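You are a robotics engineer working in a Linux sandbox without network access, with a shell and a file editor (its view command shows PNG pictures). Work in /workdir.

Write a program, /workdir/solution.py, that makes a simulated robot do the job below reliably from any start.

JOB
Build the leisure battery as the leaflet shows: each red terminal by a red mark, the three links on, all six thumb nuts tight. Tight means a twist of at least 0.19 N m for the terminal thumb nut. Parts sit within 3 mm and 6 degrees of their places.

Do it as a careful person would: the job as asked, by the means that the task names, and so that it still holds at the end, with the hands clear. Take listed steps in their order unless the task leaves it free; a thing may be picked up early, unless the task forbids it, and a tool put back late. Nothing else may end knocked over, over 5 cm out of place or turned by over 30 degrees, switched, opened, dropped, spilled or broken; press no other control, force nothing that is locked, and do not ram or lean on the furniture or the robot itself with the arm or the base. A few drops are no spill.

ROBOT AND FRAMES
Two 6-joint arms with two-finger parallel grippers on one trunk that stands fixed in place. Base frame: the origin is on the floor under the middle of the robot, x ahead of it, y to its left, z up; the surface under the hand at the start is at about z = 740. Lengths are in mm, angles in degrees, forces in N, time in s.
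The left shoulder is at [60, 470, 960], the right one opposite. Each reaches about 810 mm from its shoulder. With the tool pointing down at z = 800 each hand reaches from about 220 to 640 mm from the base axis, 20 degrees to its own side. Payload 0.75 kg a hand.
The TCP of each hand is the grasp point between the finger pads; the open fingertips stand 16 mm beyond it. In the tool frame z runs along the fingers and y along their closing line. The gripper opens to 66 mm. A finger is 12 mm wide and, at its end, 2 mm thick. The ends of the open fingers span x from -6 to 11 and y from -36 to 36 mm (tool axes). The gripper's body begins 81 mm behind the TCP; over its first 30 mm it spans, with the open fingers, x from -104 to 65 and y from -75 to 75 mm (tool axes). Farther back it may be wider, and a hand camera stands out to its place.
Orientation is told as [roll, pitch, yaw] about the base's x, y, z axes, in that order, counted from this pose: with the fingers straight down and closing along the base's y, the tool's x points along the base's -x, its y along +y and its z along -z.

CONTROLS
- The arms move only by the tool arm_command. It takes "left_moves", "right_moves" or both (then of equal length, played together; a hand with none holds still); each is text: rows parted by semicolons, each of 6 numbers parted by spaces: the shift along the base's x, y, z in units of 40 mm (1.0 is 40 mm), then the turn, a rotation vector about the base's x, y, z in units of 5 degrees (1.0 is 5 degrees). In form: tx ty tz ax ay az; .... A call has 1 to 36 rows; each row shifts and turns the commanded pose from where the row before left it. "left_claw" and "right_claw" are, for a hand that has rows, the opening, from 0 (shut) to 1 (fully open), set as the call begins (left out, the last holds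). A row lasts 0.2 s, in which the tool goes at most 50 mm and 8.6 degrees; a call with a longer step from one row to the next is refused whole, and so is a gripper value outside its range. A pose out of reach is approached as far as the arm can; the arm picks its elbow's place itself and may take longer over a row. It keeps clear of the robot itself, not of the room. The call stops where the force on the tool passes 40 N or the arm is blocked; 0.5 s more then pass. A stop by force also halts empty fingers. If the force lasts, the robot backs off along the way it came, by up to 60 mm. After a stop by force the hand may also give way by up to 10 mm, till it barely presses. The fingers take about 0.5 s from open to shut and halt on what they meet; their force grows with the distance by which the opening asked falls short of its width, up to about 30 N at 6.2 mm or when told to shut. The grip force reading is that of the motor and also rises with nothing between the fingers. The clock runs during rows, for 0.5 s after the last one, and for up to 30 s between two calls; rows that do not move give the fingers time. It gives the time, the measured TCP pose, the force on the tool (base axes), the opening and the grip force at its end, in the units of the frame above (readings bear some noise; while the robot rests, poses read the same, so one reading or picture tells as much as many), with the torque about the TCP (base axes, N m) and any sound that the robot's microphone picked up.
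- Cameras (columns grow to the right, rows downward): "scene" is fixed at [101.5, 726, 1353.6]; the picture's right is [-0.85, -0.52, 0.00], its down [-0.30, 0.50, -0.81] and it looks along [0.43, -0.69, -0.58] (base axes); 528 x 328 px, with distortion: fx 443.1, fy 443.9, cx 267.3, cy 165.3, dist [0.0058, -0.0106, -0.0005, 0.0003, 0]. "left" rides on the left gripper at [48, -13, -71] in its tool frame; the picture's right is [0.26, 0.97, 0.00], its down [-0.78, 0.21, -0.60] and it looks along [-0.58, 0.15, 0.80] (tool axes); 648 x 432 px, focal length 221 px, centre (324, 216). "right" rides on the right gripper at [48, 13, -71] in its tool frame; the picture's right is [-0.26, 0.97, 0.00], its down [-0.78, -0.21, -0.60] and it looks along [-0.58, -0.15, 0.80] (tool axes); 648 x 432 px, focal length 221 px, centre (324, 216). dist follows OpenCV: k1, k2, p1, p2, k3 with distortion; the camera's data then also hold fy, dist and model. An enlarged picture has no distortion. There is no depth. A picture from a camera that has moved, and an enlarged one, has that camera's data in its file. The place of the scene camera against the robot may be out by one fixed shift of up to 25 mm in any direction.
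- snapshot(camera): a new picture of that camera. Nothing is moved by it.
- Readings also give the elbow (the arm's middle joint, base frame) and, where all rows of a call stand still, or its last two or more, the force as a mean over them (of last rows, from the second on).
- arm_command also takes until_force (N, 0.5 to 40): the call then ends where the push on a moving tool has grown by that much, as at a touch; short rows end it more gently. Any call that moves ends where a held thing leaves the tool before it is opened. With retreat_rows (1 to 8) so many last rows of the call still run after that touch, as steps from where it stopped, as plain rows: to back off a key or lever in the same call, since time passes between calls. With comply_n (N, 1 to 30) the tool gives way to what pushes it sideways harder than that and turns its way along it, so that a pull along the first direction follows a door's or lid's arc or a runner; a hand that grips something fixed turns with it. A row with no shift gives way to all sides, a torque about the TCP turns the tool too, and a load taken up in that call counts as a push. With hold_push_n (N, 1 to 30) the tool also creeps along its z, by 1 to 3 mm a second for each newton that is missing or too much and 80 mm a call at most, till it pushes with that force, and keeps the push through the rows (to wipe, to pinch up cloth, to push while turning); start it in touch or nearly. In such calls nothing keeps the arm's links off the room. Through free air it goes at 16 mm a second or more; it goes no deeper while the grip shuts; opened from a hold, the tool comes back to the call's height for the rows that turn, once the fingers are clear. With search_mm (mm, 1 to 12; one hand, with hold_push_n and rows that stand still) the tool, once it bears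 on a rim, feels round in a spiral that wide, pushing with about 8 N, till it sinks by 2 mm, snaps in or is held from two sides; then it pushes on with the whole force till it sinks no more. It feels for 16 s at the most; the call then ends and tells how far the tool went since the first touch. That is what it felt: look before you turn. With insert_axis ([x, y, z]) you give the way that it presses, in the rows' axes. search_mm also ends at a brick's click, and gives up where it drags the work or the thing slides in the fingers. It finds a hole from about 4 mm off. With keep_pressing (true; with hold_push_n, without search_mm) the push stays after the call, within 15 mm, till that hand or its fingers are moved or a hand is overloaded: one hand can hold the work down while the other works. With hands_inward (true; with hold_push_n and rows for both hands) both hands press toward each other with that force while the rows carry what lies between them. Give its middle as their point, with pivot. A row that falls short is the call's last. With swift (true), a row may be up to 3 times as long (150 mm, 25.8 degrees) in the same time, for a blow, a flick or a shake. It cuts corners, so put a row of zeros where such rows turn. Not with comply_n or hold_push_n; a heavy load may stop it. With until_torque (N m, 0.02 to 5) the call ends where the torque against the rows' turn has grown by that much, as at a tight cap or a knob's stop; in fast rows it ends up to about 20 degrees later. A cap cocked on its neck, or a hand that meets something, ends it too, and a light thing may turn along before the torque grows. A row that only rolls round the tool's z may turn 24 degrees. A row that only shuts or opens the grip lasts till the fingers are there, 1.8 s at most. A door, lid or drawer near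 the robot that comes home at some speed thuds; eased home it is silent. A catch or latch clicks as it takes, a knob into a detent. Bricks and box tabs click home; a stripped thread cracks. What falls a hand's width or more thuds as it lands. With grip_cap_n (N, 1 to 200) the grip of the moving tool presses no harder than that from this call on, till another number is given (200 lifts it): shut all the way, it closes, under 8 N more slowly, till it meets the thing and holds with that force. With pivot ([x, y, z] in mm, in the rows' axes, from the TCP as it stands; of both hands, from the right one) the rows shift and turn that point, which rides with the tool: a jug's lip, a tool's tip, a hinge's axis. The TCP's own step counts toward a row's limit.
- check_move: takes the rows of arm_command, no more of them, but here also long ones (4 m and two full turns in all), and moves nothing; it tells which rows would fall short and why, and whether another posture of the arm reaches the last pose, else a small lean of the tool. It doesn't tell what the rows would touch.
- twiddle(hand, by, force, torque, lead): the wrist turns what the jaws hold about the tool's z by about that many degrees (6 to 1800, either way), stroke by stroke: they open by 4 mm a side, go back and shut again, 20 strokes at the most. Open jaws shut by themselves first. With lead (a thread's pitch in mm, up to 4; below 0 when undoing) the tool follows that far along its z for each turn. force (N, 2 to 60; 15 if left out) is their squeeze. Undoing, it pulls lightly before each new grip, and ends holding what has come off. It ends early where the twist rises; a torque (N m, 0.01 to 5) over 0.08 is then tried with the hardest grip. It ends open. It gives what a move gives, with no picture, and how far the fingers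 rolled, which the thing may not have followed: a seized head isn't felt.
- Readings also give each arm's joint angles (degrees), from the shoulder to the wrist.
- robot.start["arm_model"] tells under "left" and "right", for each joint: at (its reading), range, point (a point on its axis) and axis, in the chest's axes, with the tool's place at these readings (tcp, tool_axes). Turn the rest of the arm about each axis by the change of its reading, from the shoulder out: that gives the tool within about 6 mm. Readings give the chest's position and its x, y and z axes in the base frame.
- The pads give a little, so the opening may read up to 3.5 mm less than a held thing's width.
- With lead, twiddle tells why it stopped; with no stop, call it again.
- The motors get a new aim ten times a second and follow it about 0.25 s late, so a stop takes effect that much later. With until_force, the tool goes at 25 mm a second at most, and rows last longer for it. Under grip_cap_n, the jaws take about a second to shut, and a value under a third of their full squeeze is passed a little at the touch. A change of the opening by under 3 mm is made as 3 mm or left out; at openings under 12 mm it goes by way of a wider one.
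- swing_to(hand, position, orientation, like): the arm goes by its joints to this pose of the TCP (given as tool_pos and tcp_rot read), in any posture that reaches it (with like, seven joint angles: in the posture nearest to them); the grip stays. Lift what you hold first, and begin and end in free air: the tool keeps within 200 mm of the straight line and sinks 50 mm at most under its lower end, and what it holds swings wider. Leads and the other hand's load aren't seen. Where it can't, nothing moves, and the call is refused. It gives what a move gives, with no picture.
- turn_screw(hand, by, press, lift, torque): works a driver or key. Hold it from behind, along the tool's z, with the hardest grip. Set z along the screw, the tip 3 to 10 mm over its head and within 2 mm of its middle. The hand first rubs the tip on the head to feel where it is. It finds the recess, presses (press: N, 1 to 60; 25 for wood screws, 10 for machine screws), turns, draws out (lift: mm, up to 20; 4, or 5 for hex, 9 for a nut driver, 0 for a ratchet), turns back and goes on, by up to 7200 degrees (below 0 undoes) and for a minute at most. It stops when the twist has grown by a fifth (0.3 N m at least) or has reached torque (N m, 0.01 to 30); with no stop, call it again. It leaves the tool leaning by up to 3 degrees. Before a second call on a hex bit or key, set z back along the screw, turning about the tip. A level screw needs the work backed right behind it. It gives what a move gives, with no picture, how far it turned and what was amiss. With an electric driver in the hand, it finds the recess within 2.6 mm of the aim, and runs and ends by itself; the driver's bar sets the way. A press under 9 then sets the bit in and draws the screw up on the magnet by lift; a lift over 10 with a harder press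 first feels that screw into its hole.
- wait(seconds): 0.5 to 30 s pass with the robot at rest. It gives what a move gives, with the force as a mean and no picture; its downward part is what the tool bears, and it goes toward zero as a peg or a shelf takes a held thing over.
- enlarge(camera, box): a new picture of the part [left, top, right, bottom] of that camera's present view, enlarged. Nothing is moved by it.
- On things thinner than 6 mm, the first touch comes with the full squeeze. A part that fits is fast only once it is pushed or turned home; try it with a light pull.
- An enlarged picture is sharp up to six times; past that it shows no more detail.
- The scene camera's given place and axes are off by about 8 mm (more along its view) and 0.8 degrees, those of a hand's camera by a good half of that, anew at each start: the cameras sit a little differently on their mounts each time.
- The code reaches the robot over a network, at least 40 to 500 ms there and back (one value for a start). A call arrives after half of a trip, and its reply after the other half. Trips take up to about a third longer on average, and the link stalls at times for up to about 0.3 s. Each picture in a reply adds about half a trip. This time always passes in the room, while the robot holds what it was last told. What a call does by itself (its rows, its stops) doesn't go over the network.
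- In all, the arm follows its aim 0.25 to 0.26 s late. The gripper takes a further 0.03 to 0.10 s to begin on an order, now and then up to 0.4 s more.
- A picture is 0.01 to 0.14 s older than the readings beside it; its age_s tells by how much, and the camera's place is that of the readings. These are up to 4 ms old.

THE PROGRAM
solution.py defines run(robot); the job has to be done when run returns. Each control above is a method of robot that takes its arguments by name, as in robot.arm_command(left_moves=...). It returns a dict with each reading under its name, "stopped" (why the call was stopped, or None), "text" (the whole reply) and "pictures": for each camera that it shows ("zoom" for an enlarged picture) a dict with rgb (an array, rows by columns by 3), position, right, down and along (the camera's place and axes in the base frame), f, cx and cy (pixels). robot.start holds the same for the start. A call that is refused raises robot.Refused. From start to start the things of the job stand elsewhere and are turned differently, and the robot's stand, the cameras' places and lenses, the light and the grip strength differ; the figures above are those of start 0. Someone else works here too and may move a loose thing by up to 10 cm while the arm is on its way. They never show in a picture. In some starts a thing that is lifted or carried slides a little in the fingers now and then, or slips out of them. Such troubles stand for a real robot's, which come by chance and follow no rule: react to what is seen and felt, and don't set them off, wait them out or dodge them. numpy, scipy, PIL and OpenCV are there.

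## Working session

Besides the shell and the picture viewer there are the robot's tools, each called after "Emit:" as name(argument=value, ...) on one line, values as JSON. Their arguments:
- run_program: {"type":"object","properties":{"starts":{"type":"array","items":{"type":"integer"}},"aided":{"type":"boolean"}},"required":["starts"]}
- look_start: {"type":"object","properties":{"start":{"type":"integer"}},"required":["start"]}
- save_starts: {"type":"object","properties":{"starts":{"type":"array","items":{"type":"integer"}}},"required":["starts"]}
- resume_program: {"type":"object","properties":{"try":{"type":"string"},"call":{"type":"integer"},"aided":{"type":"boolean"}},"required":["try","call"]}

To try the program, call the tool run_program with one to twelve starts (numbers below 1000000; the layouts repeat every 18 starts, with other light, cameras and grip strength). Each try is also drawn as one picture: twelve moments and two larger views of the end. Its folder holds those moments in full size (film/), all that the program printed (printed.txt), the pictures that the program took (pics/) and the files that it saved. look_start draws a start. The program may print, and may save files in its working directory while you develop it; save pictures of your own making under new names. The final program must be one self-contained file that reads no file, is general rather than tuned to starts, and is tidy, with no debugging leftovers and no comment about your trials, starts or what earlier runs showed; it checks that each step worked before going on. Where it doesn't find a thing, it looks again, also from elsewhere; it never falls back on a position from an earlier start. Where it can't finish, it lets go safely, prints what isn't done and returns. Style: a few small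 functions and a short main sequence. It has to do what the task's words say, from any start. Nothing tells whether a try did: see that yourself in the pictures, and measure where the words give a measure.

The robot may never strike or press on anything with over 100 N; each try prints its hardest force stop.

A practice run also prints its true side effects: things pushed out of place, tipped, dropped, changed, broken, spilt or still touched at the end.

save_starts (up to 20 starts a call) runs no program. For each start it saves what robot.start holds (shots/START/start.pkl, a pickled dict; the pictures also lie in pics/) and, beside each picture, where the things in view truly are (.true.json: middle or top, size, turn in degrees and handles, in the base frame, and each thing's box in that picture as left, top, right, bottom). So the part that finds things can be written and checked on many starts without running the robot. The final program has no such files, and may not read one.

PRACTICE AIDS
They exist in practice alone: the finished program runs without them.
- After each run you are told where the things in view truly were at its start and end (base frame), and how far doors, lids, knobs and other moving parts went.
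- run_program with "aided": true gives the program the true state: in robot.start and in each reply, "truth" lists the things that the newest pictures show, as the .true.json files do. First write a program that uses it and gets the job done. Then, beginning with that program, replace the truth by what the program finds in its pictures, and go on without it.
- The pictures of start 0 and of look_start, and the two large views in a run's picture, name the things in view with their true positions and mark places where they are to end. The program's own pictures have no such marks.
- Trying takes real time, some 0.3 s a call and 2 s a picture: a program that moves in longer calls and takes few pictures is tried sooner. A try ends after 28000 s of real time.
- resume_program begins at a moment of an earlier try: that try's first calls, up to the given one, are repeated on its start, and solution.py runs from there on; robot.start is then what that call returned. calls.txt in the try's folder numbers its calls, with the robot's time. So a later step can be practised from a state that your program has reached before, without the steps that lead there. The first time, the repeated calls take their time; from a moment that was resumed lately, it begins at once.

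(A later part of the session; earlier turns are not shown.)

Emit:
run_program(starts=[112,113,114,115,116,117,118,119,120,121,122,123], aided=true)

```text
start 112: the program ran to its end; ended at 1419 s after 904 calls; force stops 0; side effects: none; picture: runs/043_start112/film.png
truly, at the start (base frame, mm): cell case middle [429.0, 86.0, 764.0], turned -110.0 degrees; minus end cell middle [350.0, 428.0, 791.0], turned -45.0 degrees; link cell middle [258.0, 37.0, 789.0], turned 114.0 degrees; link cell middle [308.0, 295.0, 789.0], turned 160.0 degrees; plus end cell middle [511.0, 351.0, 791.0], turned 67.0 degrees; copper cell link middle [253.0, -87.0, 746.0], turned -165.0 degrees; copper cell link middle [406.0, -136.0, 746.0], turned -74.0 degrees; copper cell link middle [469.0, -113.0, 746.0], turned -106.0 degrees; terminal thumb nut middle [263.0, -326.0, 751.0], turned 103.0 degrees; terminal thumb nut middle [342.0, -78.0, 751.0], turned 75.0 degrees; terminal thumb nut middle [432.0, -273.0, 751.0], turned -113.0 degrees; terminal thumb nut middle [388.0, -210.0, 751.0], turned -66.0 degrees; terminal thumb nut middle [351.0, -270.0, 751.0], turned -120.0 degrees; terminal thumb nut middle [524.0, -137.0, 751.0], turned 23.0 degrees; large burner lid middle [330.0, -390.0, 747.0], turned -90.0 degrees; pan support middle [465.0, -440.0, 764.0], turned -95.0 degrees
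truly, at the end (base frame, mm): cell case middle [426.0, 208.0, 764.0], turned -124.0 degrees; minus end cell middle [473.0, 280.0, 798.0], turned -124.0 degrees; link cell middle [448.0, 242.0, 796.0], turned 56.0 degrees; link cell middle [423.0, 204.0, 796.0], turned -124.0 degrees; plus end cell middle [397.0, 165.0, 798.0], turned 56.0 degrees; copper cell link middle [484.0, 244.0, 837.0], turned 57.0 degrees; copper cell link middle [413.0, 237.0, 837.0], turned -123.0 degrees; copper cell link middle [433.0, 168.0, 837.0], turned -121.0 degrees; terminal thumb nut middle [446.0, 188.0, 845.0], turned -58.0 degrees; terminal thumb nut middle [496.0, 264.0, 845.0], turned -78.0 degrees; terminal thumb nut middle [420.0, 150.0, 845.0], turned -40.0 degrees; terminal thumb nut middle [471.0, 226.0, 845.0], turned 12.0 degrees; terminal thumb nut middle [400.0, 219.0, 845.0], turned -80.0 degrees; terminal thumb nut middle [425.0, 258.0, 845.0], turned 162.0 degrees; large burner lid middle [330.0, -390.0, 747.0], turned -90.0 degrees; small burner crown middle [316.0, -477.0, 750.0], turned -130.0 degrees
Looking again: the fingers missed the nut
The battery is built.

start 113: the program ran to its end; ended at 1568 s after 865 calls; force stops 0; side effects: none; picture: runs/043_start113/film.png
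truly, at the start (base frame, mm): cell case middle [500.0, 233.0, 764.0], turned -78.0 degrees; minus end cell middle [430.0, 565.0, 791.0], turned -95.0 degrees; link cell middle [342.0, 462.0, 789.0], turned -118.0 degrees; link cell middle [341.0, 284.0, 789.0], turned -36.0 degrees; plus end cell middle [603.0, 540.0, 791.0], turned -11.0 degrees; copper cell link middle [349.0, 178.0, 746.0], turned -52.0 degrees; copper cell link middle [479.0, 47.0, 746.0], turned -95.0 degrees; copper cell link middle [545.0, 8.0, 746.0], turned -105.0 degrees; terminal thumb nut middle [267.0, -125.0, 751.0], turned -123.0 degrees; terminal thumb nut middle [333.0, -85.0, 751.0], turned -7.0 degrees; terminal thumb nut middle [363.0, 5.0, 751.0], turned -109.0 degrees; terminal thumb nut middle [415.0, -13.0, 751.0], turned -55.0 degrees; terminal thumb nut middle [525.0, -141.0, 751.0], turned 28.0 degrees; terminal thumb nut middle [488.0, -23.0, 751.0], turned 12.0 degrees; large burner lid middle [380.0, -240.0, 747.0], turned -90.0 degrees; small burner crown middle [366.0, -327.0, 750.0], turned -130.0 degrees
truly, at the end (base frame, mm): cell case middle [480.0, 255.0, 764.0], turned -79.0 degrees; minus end cell middle [464.0, 340.0, 798.0], turned -79.0 degrees; link cell middle [481.0, 251.0, 796.0], turned -79.0 degrees; link cell middle [472.0, 296.0, 796.0], turned 101.0 degrees; plus end cell middle [489.0, 206.0, 798.0], turned 101.0 degrees; copper cell link middle [450.0, 267.0, 837.0], turned -79.0 degrees; copper cell link middle [496.0, 322.0, 837.0], turned 103.0 degrees; copper cell link middle [512.0, 233.0, 837.0], turned -77.0 degrees; terminal thumb nut middle [453.0, 245.0, 845.0], turned -62.0 degrees; terminal thumb nut middle [445.0, 290.0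, 845.0], turned 176.0 degrees; terminal thumb nut middle [491.0, 345.0, 845.0], turned 88.0 degrees; terminal thumb nut middle [500.0, 301.0, 845.0], turned 145.0 degrees; terminal thumb nut middle [516.0, 211.0, 845.0], turned -148.0 degrees; terminal thumb nut middle [508.0, 256.0, 845.0], turned -163.0 degrees; small burner crown middle [366.0, -327.0, 750.0], turned -130.0 degrees; large burner lid middle [380.0, -240.0, 747.0], turned -90.0 degrees
Looking again: the link slipped out of the fingers
The battery is built.

start 114: the program ran to its end; ended at 1492 s after 851 calls; force stops 2, the hardest at 40 N; side effects: none; picture: runs/043_start114/film.png
truly, at the start (base frame, mm): cell case middle [343.0, 98.0, 764.0], turned 168.0 degrees; minus end cell middle [229.0, 356.0, 791.0], turned 16.0 degrees; link cell middle [225.0, -29.0, 789.0], turned -101.0 degrees; link cell middle [350.0, 260.0, 789.0], turned 14.0 degrees; plus end cell middle [381.0, 376.0, 791.0], turned 154.0 degrees; copper cell link middle [293.0, -137.0, 746.0], turned -39.0 degrees; copper cell link middle [491.0, -142.0, 746.0], turned -101.0 degrees; copper cell link middle [350.0, -29.0, 746.0], turned 175.0 degrees; terminal thumb nut middle [246.0, -312.0, 751.0], turned 123.0 degrees; terminal thumb nut middle [324.0, -242.0, 751.0], turned 11.0 degrees; terminal thumb nut middle [299.0, -328.0, 751.0], turned 126.0 degrees; terminal thumb nut middle [421.0, -240.0, 751.0], turned -53.0 degrees; terminal thumb nut middle [386.0, -304.0, 751.0], turned -17.0 degrees; terminal thumb nut middle [526.0, -273.0, 751.0], turned 126.0 degrees; pan support middle [415.0, -490.0, 764.0], turned -95.0 degrees; large burner lid middle [280.0, -440.0, 747.0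], turned -90.0 degrees
truly, at the end (base frame, mm): cell case middle [314.0, 138.0, 764.0], turned 166.0 degrees; minus end cell middle [398.0, 118.0, 798.0], turned 166.0 degrees; link cell middle [353.0, 128.0, 796.0], turned -14.0 degrees; link cell middle [309.0, 139.0, 796.0], turned 166.0 degrees; plus end cell middle [264.0, 150.0, 798.0], turned -14.0 degrees; copper cell link middle [339.0, 160.0, 837.0], turned 166.0 degrees; copper cell link middle [281.0, 117.0, 837.0], turned -13.0 degrees; copper cell link middle [370.0, 95.0, 837.0], turned -12.0 degrees; terminal thumb nut middle [360.0, 156.0, 845.0], turned 164.0 degrees; terminal thumb nut middle [391.0, 90.0, 845.0], turned 54.0 degrees; terminal thumb nut middle [315.0, 167.0, 845.0], turned 71.0 degrees; terminal thumb nut middle [347.0, 101.0, 845.0], turned 107.0 degrees; terminal thumb nut middle [302.0, 112.0, 845.0], turned 12.0 degrees; terminal thumb nut middle [257.0, 123.0, 845.0], turned 26.0 degrees; large burner lid middle [280.0, -440.0, 747.0], turned -90.0 degrees; pan support middle [415.0, -490.0, 764.0], turned -95.0 degrees
The battery is built.

start 115: the program ran to its end; ended at 1629 s after 1019 calls; force stops 0; side effects: none; picture: runs/043_start115/film.png
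truly, at the start (base frame, mm): cell case middle [491.0, 62.0, 764.0], turned 99.0 degrees; minus end cell middle [390.0, 352.0, 791.0], turned -22.0 degrees; link cell middle [297.0, 10.0, 789.0], turned -162.0 degrees; link cell middle [286.0, 247.0, 789.0], turned -146.0 degrees; plus end cell middle [534.0, 344.0, 791.0], turned 166.0 degrees; copper cell link middle [368.0, -152.0, 746.0], turned 86.0 degrees; copper cell link middle [421.0, -116.0, 746.0], turned 100.0 degrees; copper cell link middle [528.0, -148.0, 746.0], turned -87.0 degrees; terminal thumb nut middle [419.0, -291.0, 751.0], turned 128.0 degrees; terminal thumb nut middle [317.0, -185.0, 751.0], turned -33.0 degrees; terminal thumb nut middle [453.0, -353.0, 751.0], turned 43.0 degrees; terminal thumb nut middle [470.0, -233.0, 751.0], turned 162.0 degrees; terminal thumb nut middle [596.0, -241.0, 751.0], turned -106.0 degrees; terminal thumb nut middle [520.0, -218.0, 751.0], turned -63.0 degrees; large burner lid middle [380.0, -440.0, 747.0], turned -90.0 degrees
truly, at the end (base frame, mm): cell case middle [409.0, 225.0, 764.0], turned 100.0 degrees; minus end cell middle [425.0, 140.0, 798.0], turned 101.0 degrees; link cell middle [417.0, 186.0, 796.0], turned -80.0 degrees; link cell middle [408.0, 231.0, 796.0], turned 100.0 degrees; plus end cell middle [401.0, 275.0, 798.0], turned -80.0 degrees; copper cell link middle [394.0, 158.0, 837.0], turned 101.0 degrees; copper cell link middle [441.0, 213.0, 837.0], turned 100.0 degrees; copper cell link middle [378.0, 248.0, 837.0], turned -81.0 degrees; terminal thumb nut middle [435.0, 236.0, 845.0], turned -46.0 degrees; terminal thumb nut middle [398.0, 135.0, 845.0], turned 22.0 degrees; terminal thumb nut middle [373.0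, 271.0, 845.0], turned -129.0 degrees; terminal thumb nut middle [389.0, 180.0, 845.0], turned -16.0 degrees; terminal thumb nut middle [380.0, 226.0, 845.0], turned 69.0 degrees; terminal thumb nut middle [444.0, 191.0, 845.0], turned 112.0 degrees; large burner lid middle [380.0, -440.0, 747.0], turned -90.0 degrees; small burner crown middle [366.0, -527.0, 750.0], turned -130.0 degrees
Looking again: the link is not where it was
Looking again: the case is not where it was
Looking again: the case is not where it was
Looking again: the case is not where it was
The battery is built.

start 116: the program ran to its end; ended at 1574 s after 903 calls; force stops 1, the hardest at 40 N; side effects: none; picture: runs/043_start116/film.png
truly, at the start (base frame, mm): cell case middle [421.0, 32.0, 764.0], turned -79.0 degrees; minus end cell middle [293.0, 351.0, 791.0], turned -154.0 degrees; link cell middle [524.0, 222.0, 789.0], turned -175.0 degrees; link cell middle [255.0, -54.0, 789.0], turned 86.0 degrees; plus end cell middle [508.0, 327.0, 791.0], turned -98.0 degrees; copper cell link middle [278.0, -149.0, 746.0], turned 53.0 degrees; copper cell link middle [378.0, -179.0, 746.0], turned -153.0 degrees; copper cell link middle [491.0, -159.0, 746.0], turned 123.0 degrees; terminal thumb nut middle [312.0, -306.0, 751.0], turned -153.0 degrees; terminal thumb nut middle [246.0, -231.0, 751.0], turned -101.0 degrees; terminal thumb nut middle [462.0, -323.0, 751.0], turned -149.0 degrees; terminal thumb nut middle [386.0, -279.0, 751.0], turned -154.0 degrees; terminal thumb nut middle [659.0, -235.0, 751.0], turned -159.0 degrees; terminal thumb nut middle [579.0, -226.0, 751.0], turned -85.0 degrees; large burner lid middle [330.0, -440.0,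 747.0], turned -90.0 degrees; pan support middle [465.0, -490.0, 764.0], turned -95.0 degrees
truly, at the end (base frame, mm): cell case middle [386.0, 181.0, 764.0], turned -79.0 degrees; minus end cell middle [370.0, 266.0, 798.0], turned -79.0 degrees; link cell middle [386.0, 176.0, 796.0], turned -79.0 degrees; link cell middle [378.0, 221.0, 796.0], turned 101.0 degrees; plus end cell middle [394.0, 131.0, 798.0], turned 101.0 degrees; copper cell link middle [402.0, 247.0, 837.0], turned -78.0 degrees; copper cell link middle [354.0, 192.0, 837.0], turned 102.0 degrees; copper cell link middle [418.0, 158.0, 837.0], turned 102.0 degrees; terminal thumb nut middle [405.0, 226.0, 845.0], turned 164.0 degrees; terminal thumb nut middle [397.0, 271.0, 845.0], turned -37.0 degrees; terminal thumb nut middle [414.0, 181.0, 845.0], turned 28.0 degrees; terminal thumb nut middle [350.0, 215.0, 845.0], turned -107.0 degrees; terminal thumb nut middle [422.0, 136.0, 845.0], turned 13.0 degrees; terminal thumb nut middle [359.0, 171.0, 845.0], turned 84.0 degrees; large burner lid middle [330.0, -440.0, 747.0], turned -90.0 degrees; small burner crown middle [316.0, -527.0, 750.0], turned -130.0 degrees
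The battery is built.

start 117: the program ran to its end; ended at 1652 s after 967 calls; force stops 1, the hardest at 40 N; side effects: none; picture: runs/043_start117/film.png
truly, at the start (base frame, mm): cell case middle [506.0, 64.0, 764.0], turned -79.0 degrees; minus end cell middle [312.0, 266.0, 791.0], turned -62.0 degrees; link cell middle [528.0, 318.0, 789.0], turned 43.0 degrees; link cell middle [358.0, 161.0, 789.0], turned -5.0 degrees; plus end cell middle [410.0, 394.0, 791.0], turned 14.0 degrees; copper cell link middle [381.0, -211.0, 746.0], turned 145.0 degrees; copper cell link middle [464.0, -137.0, 746.0], turned -80.0 degrees; copper cell link middle [569.0, -142.0, 746.0], turned -66.0 degrees; terminal thumb nut middle [360.0, -362.0, 751.0], turned 105.0 degrees; terminal thumb nut middle [303.0, -229.0, 751.0], turned -18.0 degrees; terminal thumb nut middle [442.0, -358.0, 751.0], turned -67.0 degrees; terminal thumb nut middle [373.0, -103.0, 751.0], turned 28.0 degrees; terminal thumb nut middle [621.0, -319.0, 751.0], turned -6.0 degrees; terminal thumb nut middle [589.0, -213.0, 751.0], turned 35.0 degrees; large burner lid middle [380.0, -440.0, 747.0], turned -90.0 degrees; pan support middle [515.0, -490.0, 764.0], turned -95.0 degrees
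truly, at the end (base frame, mm): cell case middle [440.0, 235.0, 764.0], turned -90.0 degrees; minus end cell middle [441.0, 322.0, 798.0], turned -91.0 degrees; link cell middle [440.0, 231.0, 796.0], turned -90.0 degrees; link cell middle [440.0, 276.0, 796.0], turned 90.0 degrees; plus end cell middle [439.0, 185.0, 798.0], turned 90.0 degrees; copper cell link middle [413.0, 253.0, 837.0], turned 90.0 degrees; copper cell link middle [469.0, 298.0, 837.0], turned -89.0 degrees; copper cell link middle [467.0, 207.0, 837.0], turned -89.0 degrees; terminal thumb nut middle [412.0, 231.0, 845.0], turned -82.0 degrees; terminal thumb nut middle [468.0, 276.0, 845.0], turned 166.0 degrees; terminal thumb nut middle [468.0, 231.0, 845.0], turned 102.0 degrees; terminal thumb nut middle [469.0, 322.0, 845.0], turned -147.0 degrees; terminal thumb nut middle [467.0, 185.0, 845.0], turned 168.0 degrees; terminal thumb nut middle [412.0, 276.0, 845.0], turned -152.0 degrees; large burner lid middle [380.0, -440.0, 747.0], turned -90.0 degrees; small burner crown middle [366.0, -527.0, 750.0], turned -130.0 degrees
Looking again: the link is not where it was
The battery is built.

start 118: the program ran to its end; ended at 1528 s after 982 calls; force stops 0; side effects: none; picture: runs/043_start118/film.png
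truly, at the start (base frame, mm): cell case middle [482.0, 90.0, 764.0], turned -93.0 degrees; minus end cell middle [343.0, 429.0, 791.0], turned 163.0 degrees; link cell middle [280.0, 50.0, 789.0], turned 18.0 degrees; link cell middle [263.0, 201.0, 789.0], turned 6.0 degrees; plus end cell middle [378.0, 282.0, 791.0], turned 104.0 degrees; copper cell link middle [317.0, -89.0, 746.0], turned -172.0 degrees; copper cell link middle [386.0, -104.0, 746.0], turned -76.0 degrees; copper cell link middle [549.0, -130.0, 746.0], turned -74.0 degrees; terminal thumb nut middle [342.0, -264.0, 751.0], turned 121.0 degrees; terminal thumb nut middle [230.0, -164.0, 751.0], turned -91.0 degrees; terminal thumb nut middle [310.0, -319.0, 751.0], turned 6.0 degrees; terminal thumb nut middle [462.0, -109.0, 751.0], turned -79.0 degrees; terminal thumb nut middle [599.0, -312.0, 751.0], turned -92.0 degrees; terminal thumb nut middle [425.0, -175.0, 751.0], turned -99.0 degrees; large burner lid middle [330.0, -390.0, 747.0], turned -90.0 degrees; pan support middle [465.0, -440.0, 764.0], turned -95.0 degrees
truly, at the end (base frame, mm): cell case middle [460.0, 231.0, 764.0], turned -96.0 degrees; minus end cell middle [469.0, 317.0, 798.0], turned -96.0 degrees; link cell middle [464.0, 272.0, 796.0], turned 84.0 degrees; link cell middle [459.0, 227.0, 796.0], turned -96.0 degrees; plus end cell middle [454.0, 181.0, 798.0], turned 84.0 degrees; copper cell link middle [495.0, 291.0, 837.0], turned 86.0 degrees; copper cell link middle [433.0, 252.0, 837.0], turned -95.0 degrees; copper cell link middle [484.0, 201.0, 837.0], turned -94.0 degrees; terminal thumb nut middle [431.0, 230.0, 845.0], turned -178.0 degrees; terminal thumb nut middle [497.0, 314.0, 845.0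], turned -174.0 degrees; terminal thumb nut middle [487.0, 224.0, 845.0], turned -169.0 degrees; terminal thumb nut middle [492.0, 270.0, 845.0], turned 111.0 degrees; terminal thumb nut middle [481.0, 178.0, 845.0], turned 81.0 degrees; terminal thumb nut middle [436.0, 275.0, 845.0], turned 85.0 degrees; small burner crown middle [316.0, -476.0, 750.0], turned -130.0 degrees; large burner lid middle [330.0, -390.0, 747.0], turned -90.0 degrees
Looking again: the nut slipped out of the fingers
Looking again: the nut slipped out of the fingers
The battery is built.

start 119: the program ran to its end; ended at 2071 s after 1161 calls; force stops 1, the hardest at 48 N; side effects: none; picture: runs/043_start119/film.png
truly, at the start (base frame, mm): cell case middle [387.0, -23.0, 764.0], turned -84.0 degrees; minus end cell middle [330.0, 251.0, 791.0], turned 14.0 degrees; link cell middle [198.0, -75.0, 789.0], turned 0.0 degrees; link cell middle [535.0, 261.0, 789.0], turned 111.0 degrees; plus end cell middle [528.0, 357.0, 791.0], turned 103.0 degrees; copper cell link middle [258.0, -89.0, 746.0], turned 55.0 degrees; copper cell link middle [363.0, -220.0, 746.0], turned -79.0 degrees; copper cell link middle [455.0, -188.0, 746.0], turned 41.0 degrees; terminal thumb nut middle [321.0, -422.0, 751.0], turned 171.0 degrees; terminal thumb nut middle [277.0, -274.0, 751.0], turned 136.0 degrees; terminal thumb nut middle [312.0, -222.0, 751.0], turned 150.0 degrees; terminal thumb nut middle [496.0, -343.0, 751.0], turned -142.0 degrees; terminal thumb nut middle [327.0, -322.0, 751.0], turned 10.0 degrees; pan support middle [415.0, -540.0, 764.0], turned -95.0 degrees; large burner lid middle [280.0, -490.0, 747.0], turned -90.0 degrees; small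 burner crown middle [266.0, -576.0, 750.0], turned -130.0 degrees
truly, at the end (base frame, mm): cell case middle [253.0, 62.0, 764.0], turned -84.0 degrees; minus end cell middle [243.0, 148.0, 798.0], turned -84.0 degrees; link cell middle [253.0, 57.0, 796.0], turned -84.0 degrees; link cell middle [248.0, 103.0, 796.0], turned 96.0 degrees; plus end cell middle [258.0, 12.0, 798.0], turned 96.0 degrees; copper cell link middle [275.0, 127.0, 837.0], turned 96.0 degrees; copper cell link middle [224.0, 76.0, 837.0], turned -84.0 degrees; copper cell link middle [282.0, 37.0, 837.0], turned 96.0 degrees; terminal thumb nut middle [286.0, 15.0, 845.0], turned -71.0 degrees; terminal thumb nut middle [220.0, 99.0, 845.0], turned -102.0 degrees; terminal thumb nut middle [276.0, 106.0, 845.0], turned -96.0 degrees; terminal thumb nut middle [271.0, 151.0, 845.0], turned -92.0 degrees; terminal thumb nut middle [281.0, 60.0, 845.0], turned -14.0 degrees; terminal thumb nut middle [225.0, 54.0, 845.0], turned 132.0 degrees; large burner lid middle [280.0, -490.0, 747.0], turned -90.0 degrees; pan support middle [415.0, -540.0, 764.0], turned -95.0 degrees
truly, parts that move: radio tuning knob turns from 0 (shut) to 270 (open) degrees: 0 at the start, 0 to 0 on the way, 0 at the end
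Looking again: the link slipped out of the fingers
Looking again: the nut is not as it should be
Looking again: the nut is not as it should be
The battery is built.

start 120: the program ran to its end; ended at 1603 s after 948 calls; force stops 1, the hardest at 40 N; side effects: none; picture: runs/043_start120/film.png
truly, at the start (base frame, mm): cell case middle [495.0, -35.0, 764.0], turned -88.0 degrees; minus end cell middle [565.0, 327.0, 791.0], turned -59.0 degrees; link cell middle [327.0, 289.0, 789.0], turned 90.0 degrees; link cell middle [537.0, 205.0, 789.0], turned 78.0 degrees; plus end cell middle [340.0, 106.0, 791.0], turned -143.0 degrees; copper cell link middle [341.0, -132.0, 746.0], turned 56.0 degrees; copper cell link middle [542.0, -219.0, 746.0], turned 84.0 degrees; copper cell link middle [606.0, -128.0, 746.0], turned 109.0 degrees; terminal thumb nut middle [390.0, -288.0, 751.0], turned -42.0 degrees; terminal thumb nut middle [471.0, -369.0, 751.0], turned 59.0 degrees; terminal thumb nut middle [420.0, -191.0, 751.0], turned -106.0 degrees; terminal thumb nut middle [652.0, -254.0, 751.0], turned 134.0 degrees; terminal thumb nut middle [439.0, -271.0, 751.0], turned 111.0 degrees; large burner lid middle [380.0, -490.0, 747.0], turned -90.0 degrees; pan support middle [515.0, -540.0, 764.0], turned -95.0 degrees; small burner crown middle [366.0, -577.0, 750.0], turned -130.0 degrees
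truly, at the end (base frame, mm): cell case middle [350.0, 125.0, 764.0], turned -86.0 degrees; minus end cell middle [345.0, 211.0, 798.0], turned -86.0 degrees; link cell middle [350.0, 120.0, 796.0], turned -87.0 degrees; link cell middle [347.0, 165.0, 796.0], turned 93.0 degrees; plus end cell middle [352.0, 75.0, 798.0], turned 94.0 degrees; copper cell link middle [379.0, 98.0, 837.0], turned 94.0 degrees; copper cell link middle [321.0, 140.0, 837.0], turned 93.0 degrees; terminal thumb nut middle [319.0, 163.0, 845.0], turned -123.0 degrees; terminal thumb nut middle [378.0, 121.0, 845.0], turned -11.0 degrees; terminal thumb nut middle [380.0, 76.0, 845.0], turned -64.0 degrees; terminal thumb nut middle [322.0, 118.0, 845.0], turned 29.0 degrees; large burner lid middle [380.0, -490.0, 747.0], turned -90.0 degrees; small burner crown middle [366.0, -577.0, 750.0], turned -130.0 degrees; pan support middle [515.0, -540.0, 764.0], turned -95.0 degrees
The battery is built.

start 121: the program ran to its end; ended at 1675 s after 1030 calls; force stops 2, the hardest at 40 N; side effects: none; picture: runs/043_start121/film.png
truly, at the start (base frame, mm): cell case middle [517.0, 28.0, 764.0], turned -103.0 degrees; minus end cell middle [270.0, 338.0, 791.0], turned 3.0 degrees; link cell middle [316.0, 105.0, 789.0], turned -67.0 degrees; link cell middle [431.0, 233.0, 789.0], turned -35.0 degrees; plus end cell middle [602.0, 331.0, 791.0], turned 59.0 degrees; copper cell link middle [279.0, -83.0, 746.0], turned -8.0 degrees; copper cell link middle [419.0, -165.0, 746.0], turned -89.0 degrees; copper cell link middle [571.0, -201.0, 746.0], turned -31.0 degrees; terminal thumb nut middle [399.0, -334.0, 751.0], turned -109.0 degrees; terminal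 thumb nut middle [287.0, -186.0, 751.0], turned 46.0 degrees; terminal thumb nut middle [452.0, -314.0, 751.0], turned -101.0 degrees; terminal thumb nut middle [421.0, -230.0, 751.0], turned -115.0 degrees; terminal thumb nut middle [380.0, -282.0, 751.0], turned 28.0 degrees; terminal thumb nut middle [499.0, -285.0, 751.0], turned 25.0 degrees; large burner lid middle [380.0, -440.0, 747.0], turned -90.0 degrees; battery leaflet middle [735.0, -86.0, 873.0], turned -90.0 degrees
truly, at the end (base frame, mm): cell case middle [437.0, 210.0, 764.0], turned -114.0 degrees; minus end cell middle [471.0, 290.0, 798.0], turned -114.0 degrees; link cell middle [454.0, 249.0, 796.0], turned 66.0 degrees; link cell middle [435.0, 206.0, 796.0], turned -114.0 degrees; plus end cell middle [416.0, 164.0, 798.0], turned 66.0 degrees; copper cell link middle [489.0, 257.0, 837.0], turned 68.0 degrees; copper cell link middle [419.0, 238.0, 837.0], turned -113.0 degrees; copper cell link middle [451.0, 173.0, 837.0], turned -111.0 degrees; terminal thumb nut middle [409.0, 217.0, 845.0], turned 77.0 degrees; terminal thumb nut middle [497.0, 278.0, 845.0], turned -142.0 degrees; terminal thumb nut middle [442.0, 152.0, 845.0], turned 68.0 degrees; terminal thumb nut middle [479.0, 237.0, 845.0], turned 65.0 degrees; terminal thumb nut middle [428.0, 260.0, 845.0], turned -163.0 degrees; terminal thumb nut middle [460.0, 194.0, 845.0], turned -167.0 degrees; large burner lid middle [380.0, -440.0, 747.0], turned -90.0 degrees; small burner crown middle [366.0, -527.0, 750.0], turned -130.0 degrees
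Looking again: the nut is not where it was
Looking again: the nut slipped out of the fingers
Looking again: the case is not where it was
The battery is built.

start 122: the program ran to its end; ended at 1769 s after 858 calls; force stops 0; side effects: none; picture: runs/043_start122/film.png
truly, at the start (base frame, mm): cell case middle [380.0, 122.0, 764.0], turned 4.0 degrees; minus end cell middle [355.0, 566.0, 791.0], turned -87.0 degrees; link cell middle [363.0, 472.0, 789.0], turned -61.0 degrees; link cell middle [337.0, 304.0, 789.0], turned 175.0 degrees; plus end cell middle [493.0, 265.0, 791.0], turned -152.0 degrees; copper cell link middle [312.0, 3.0, 746.0], turned -104.0 degrees; copper cell link middle [410.0, 0.0, 746.0], turned -89.0 degrees; copper cell link middle [509.0, -8.0, 746.0], turned -145.0 degrees; terminal thumb nut middle [357.0, -139.0, 751.0], turned 21.0 degrees; terminal thumb nut middle [298.0, -84.0, 751.0], turned 30.0 degrees; terminal thumb nut middle [340.0, -200.0, 751.0], turned 2.0 degrees; terminal thumb nut middle [396.0, -66.0, 751.0], turned -128.0 degrees; terminal thumb nut middle [487.0, -83.0, 751.0], turned 155.0 degrees; terminal thumb nut middle [549.0, -115.0, 751.0], turned 18.0 degrees; large burner lid middle [330.0, -290.0, 747.0], turned -90.0 degrees; small burner crown middle [316.0, -377.0, 750.0], turned -130.0 degrees
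truly, at the end (base frame, mm): cell case middle [377.0, 130.0, 764.0], turned 9.0 degrees; minus end cell middle [291.0, 117.0, 798.0], turned 9.0 degrees; link cell middle [337.0, 124.0, 796.0], turned -171.0 degrees; link cell middle [382.0, 131.0, 796.0], turned 8.0 degrees; plus end cell middle [426.0, 139.0, 798.0], turned -171.0 degrees; copper cell link middle [363.0, 100.0, 837.0], turned 6.0 degrees; copper cell link middle [311.0, 149.0, 837.0], turned 6.0 degrees; copper cell link middle [400.0, 163.0, 837.0], turned 8.0 degrees; terminal thumb nut middle [378.0, 159.0, 845.0], turned 170.0 degrees; terminal thumb nut middle [332.0, 152.0, 845.0], turned 40.0 degrees; terminal thumb nut middle [386.0, 103.0, 845.0], turned -31.0 degrees; terminal thumb nut middle [422.0, 166.0, 845.0], turned -131.0 degrees; small burner crown middle [316.0, -377.0, 750.0], turned -130.0 degrees; large burner lid middle [330.0, -290.0, 747.0], turned -90.0 degrees; pan support middle [465.0, -340.0, 764.0], turned -95.0 degrees; van hob middle [415.0, -640.0, 771.0], turned -90.0 degrees
The battery is built.

start 123: the program ran to its end; ended at 1895 s after 1038 calls; force stops 1, the hardest at 45 N; side effects: none; picture: runs/043_start123/film.png
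truly, at the start (base frame, mm): cell case middle [426.0, 100.0, 764.0], turned 92.0 degrees; minus end cell middle [488.0, 404.0, 791.0], turned -111.0 degrees; link cell middle [627.0, 428.0, 789.0], turned 119.0 degrees; link cell middle [361.0, 296.0, 789.0], turned 19.0 degrees; plus end cell middle [593.0, 141.0, 791.0], turned 42.0 degrees; copper cell link middle [436.0, -87.0, 746.0], turned 141.0 degrees; copper cell link middle [507.0, -150.0, 746.0], turned -96.0 degrees; copper cell link middle [548.0, -55.0, 746.0], turned -26.0 degrees; terminal thumb nut middle [411.0, -172.0, 751.0], turned -7.0 degrees; terminal thumb nut middle [411.0, -241.0, 751.0], turned 98.0 degrees; terminal thumb nut middle [386.0, -290.0, 751.0], turned 6.0 degrees; terminal thumb nut middle [504.0, -220.0, 751.0], turned 61.0 degrees; terminal thumb nut middle [590.0, -287.0, 751.0], turned -146.0 degrees; terminal thumb nut middle [649.0, -179.0, 751.0], turned -146.0 degrees; large burner lid middle [430.0, -390.0, 747.0], turned -90.0 degrees; small burner crown middle [416.0, -477.0, 750.0], turned -130.0 degrees
truly, at the end (base frame, mm): 
Looking again: the link slipped out of the fingers
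Looking again: no loose link is to be seen
Looking again: no loose link is to be seen
Looking again: no loose link is to be seen
Looking again: no loose link is to be seen
Looking again: no loose link is to be seen
Looking again: no loose link is to be seen
Looking again: no loose link is to be seen
Looking again: no loose link is to be seen
Looking again: no loose link is to be seen
Not done: link, nut, nut, nut, nut, nut, nut
```

```bash
cd /workdir; ls; wc -l src/*.py; cat solution.py; ls runs | tail -15
```

```text
dev
pics
runs
shots
solution.py
src
start0
tmp
  215 src/a_motion.py
  149 src/b_shapes.py
  303 src/c_vision.py
  173 src/d_bench.py
  200 src/e_hands.py
  190 src/f_plan.py
  242 src/g_build.py
 1472 total
import sys; sys.path[:0]=['/workdir/dev']
from main import *
040_start101
041_start101
042_start7
043_start112
043_start113
043_start114
043_start115
043_start116
043_start117
043_start118
043_start119
043_start120
043_start121
043_start122
043_start123
```

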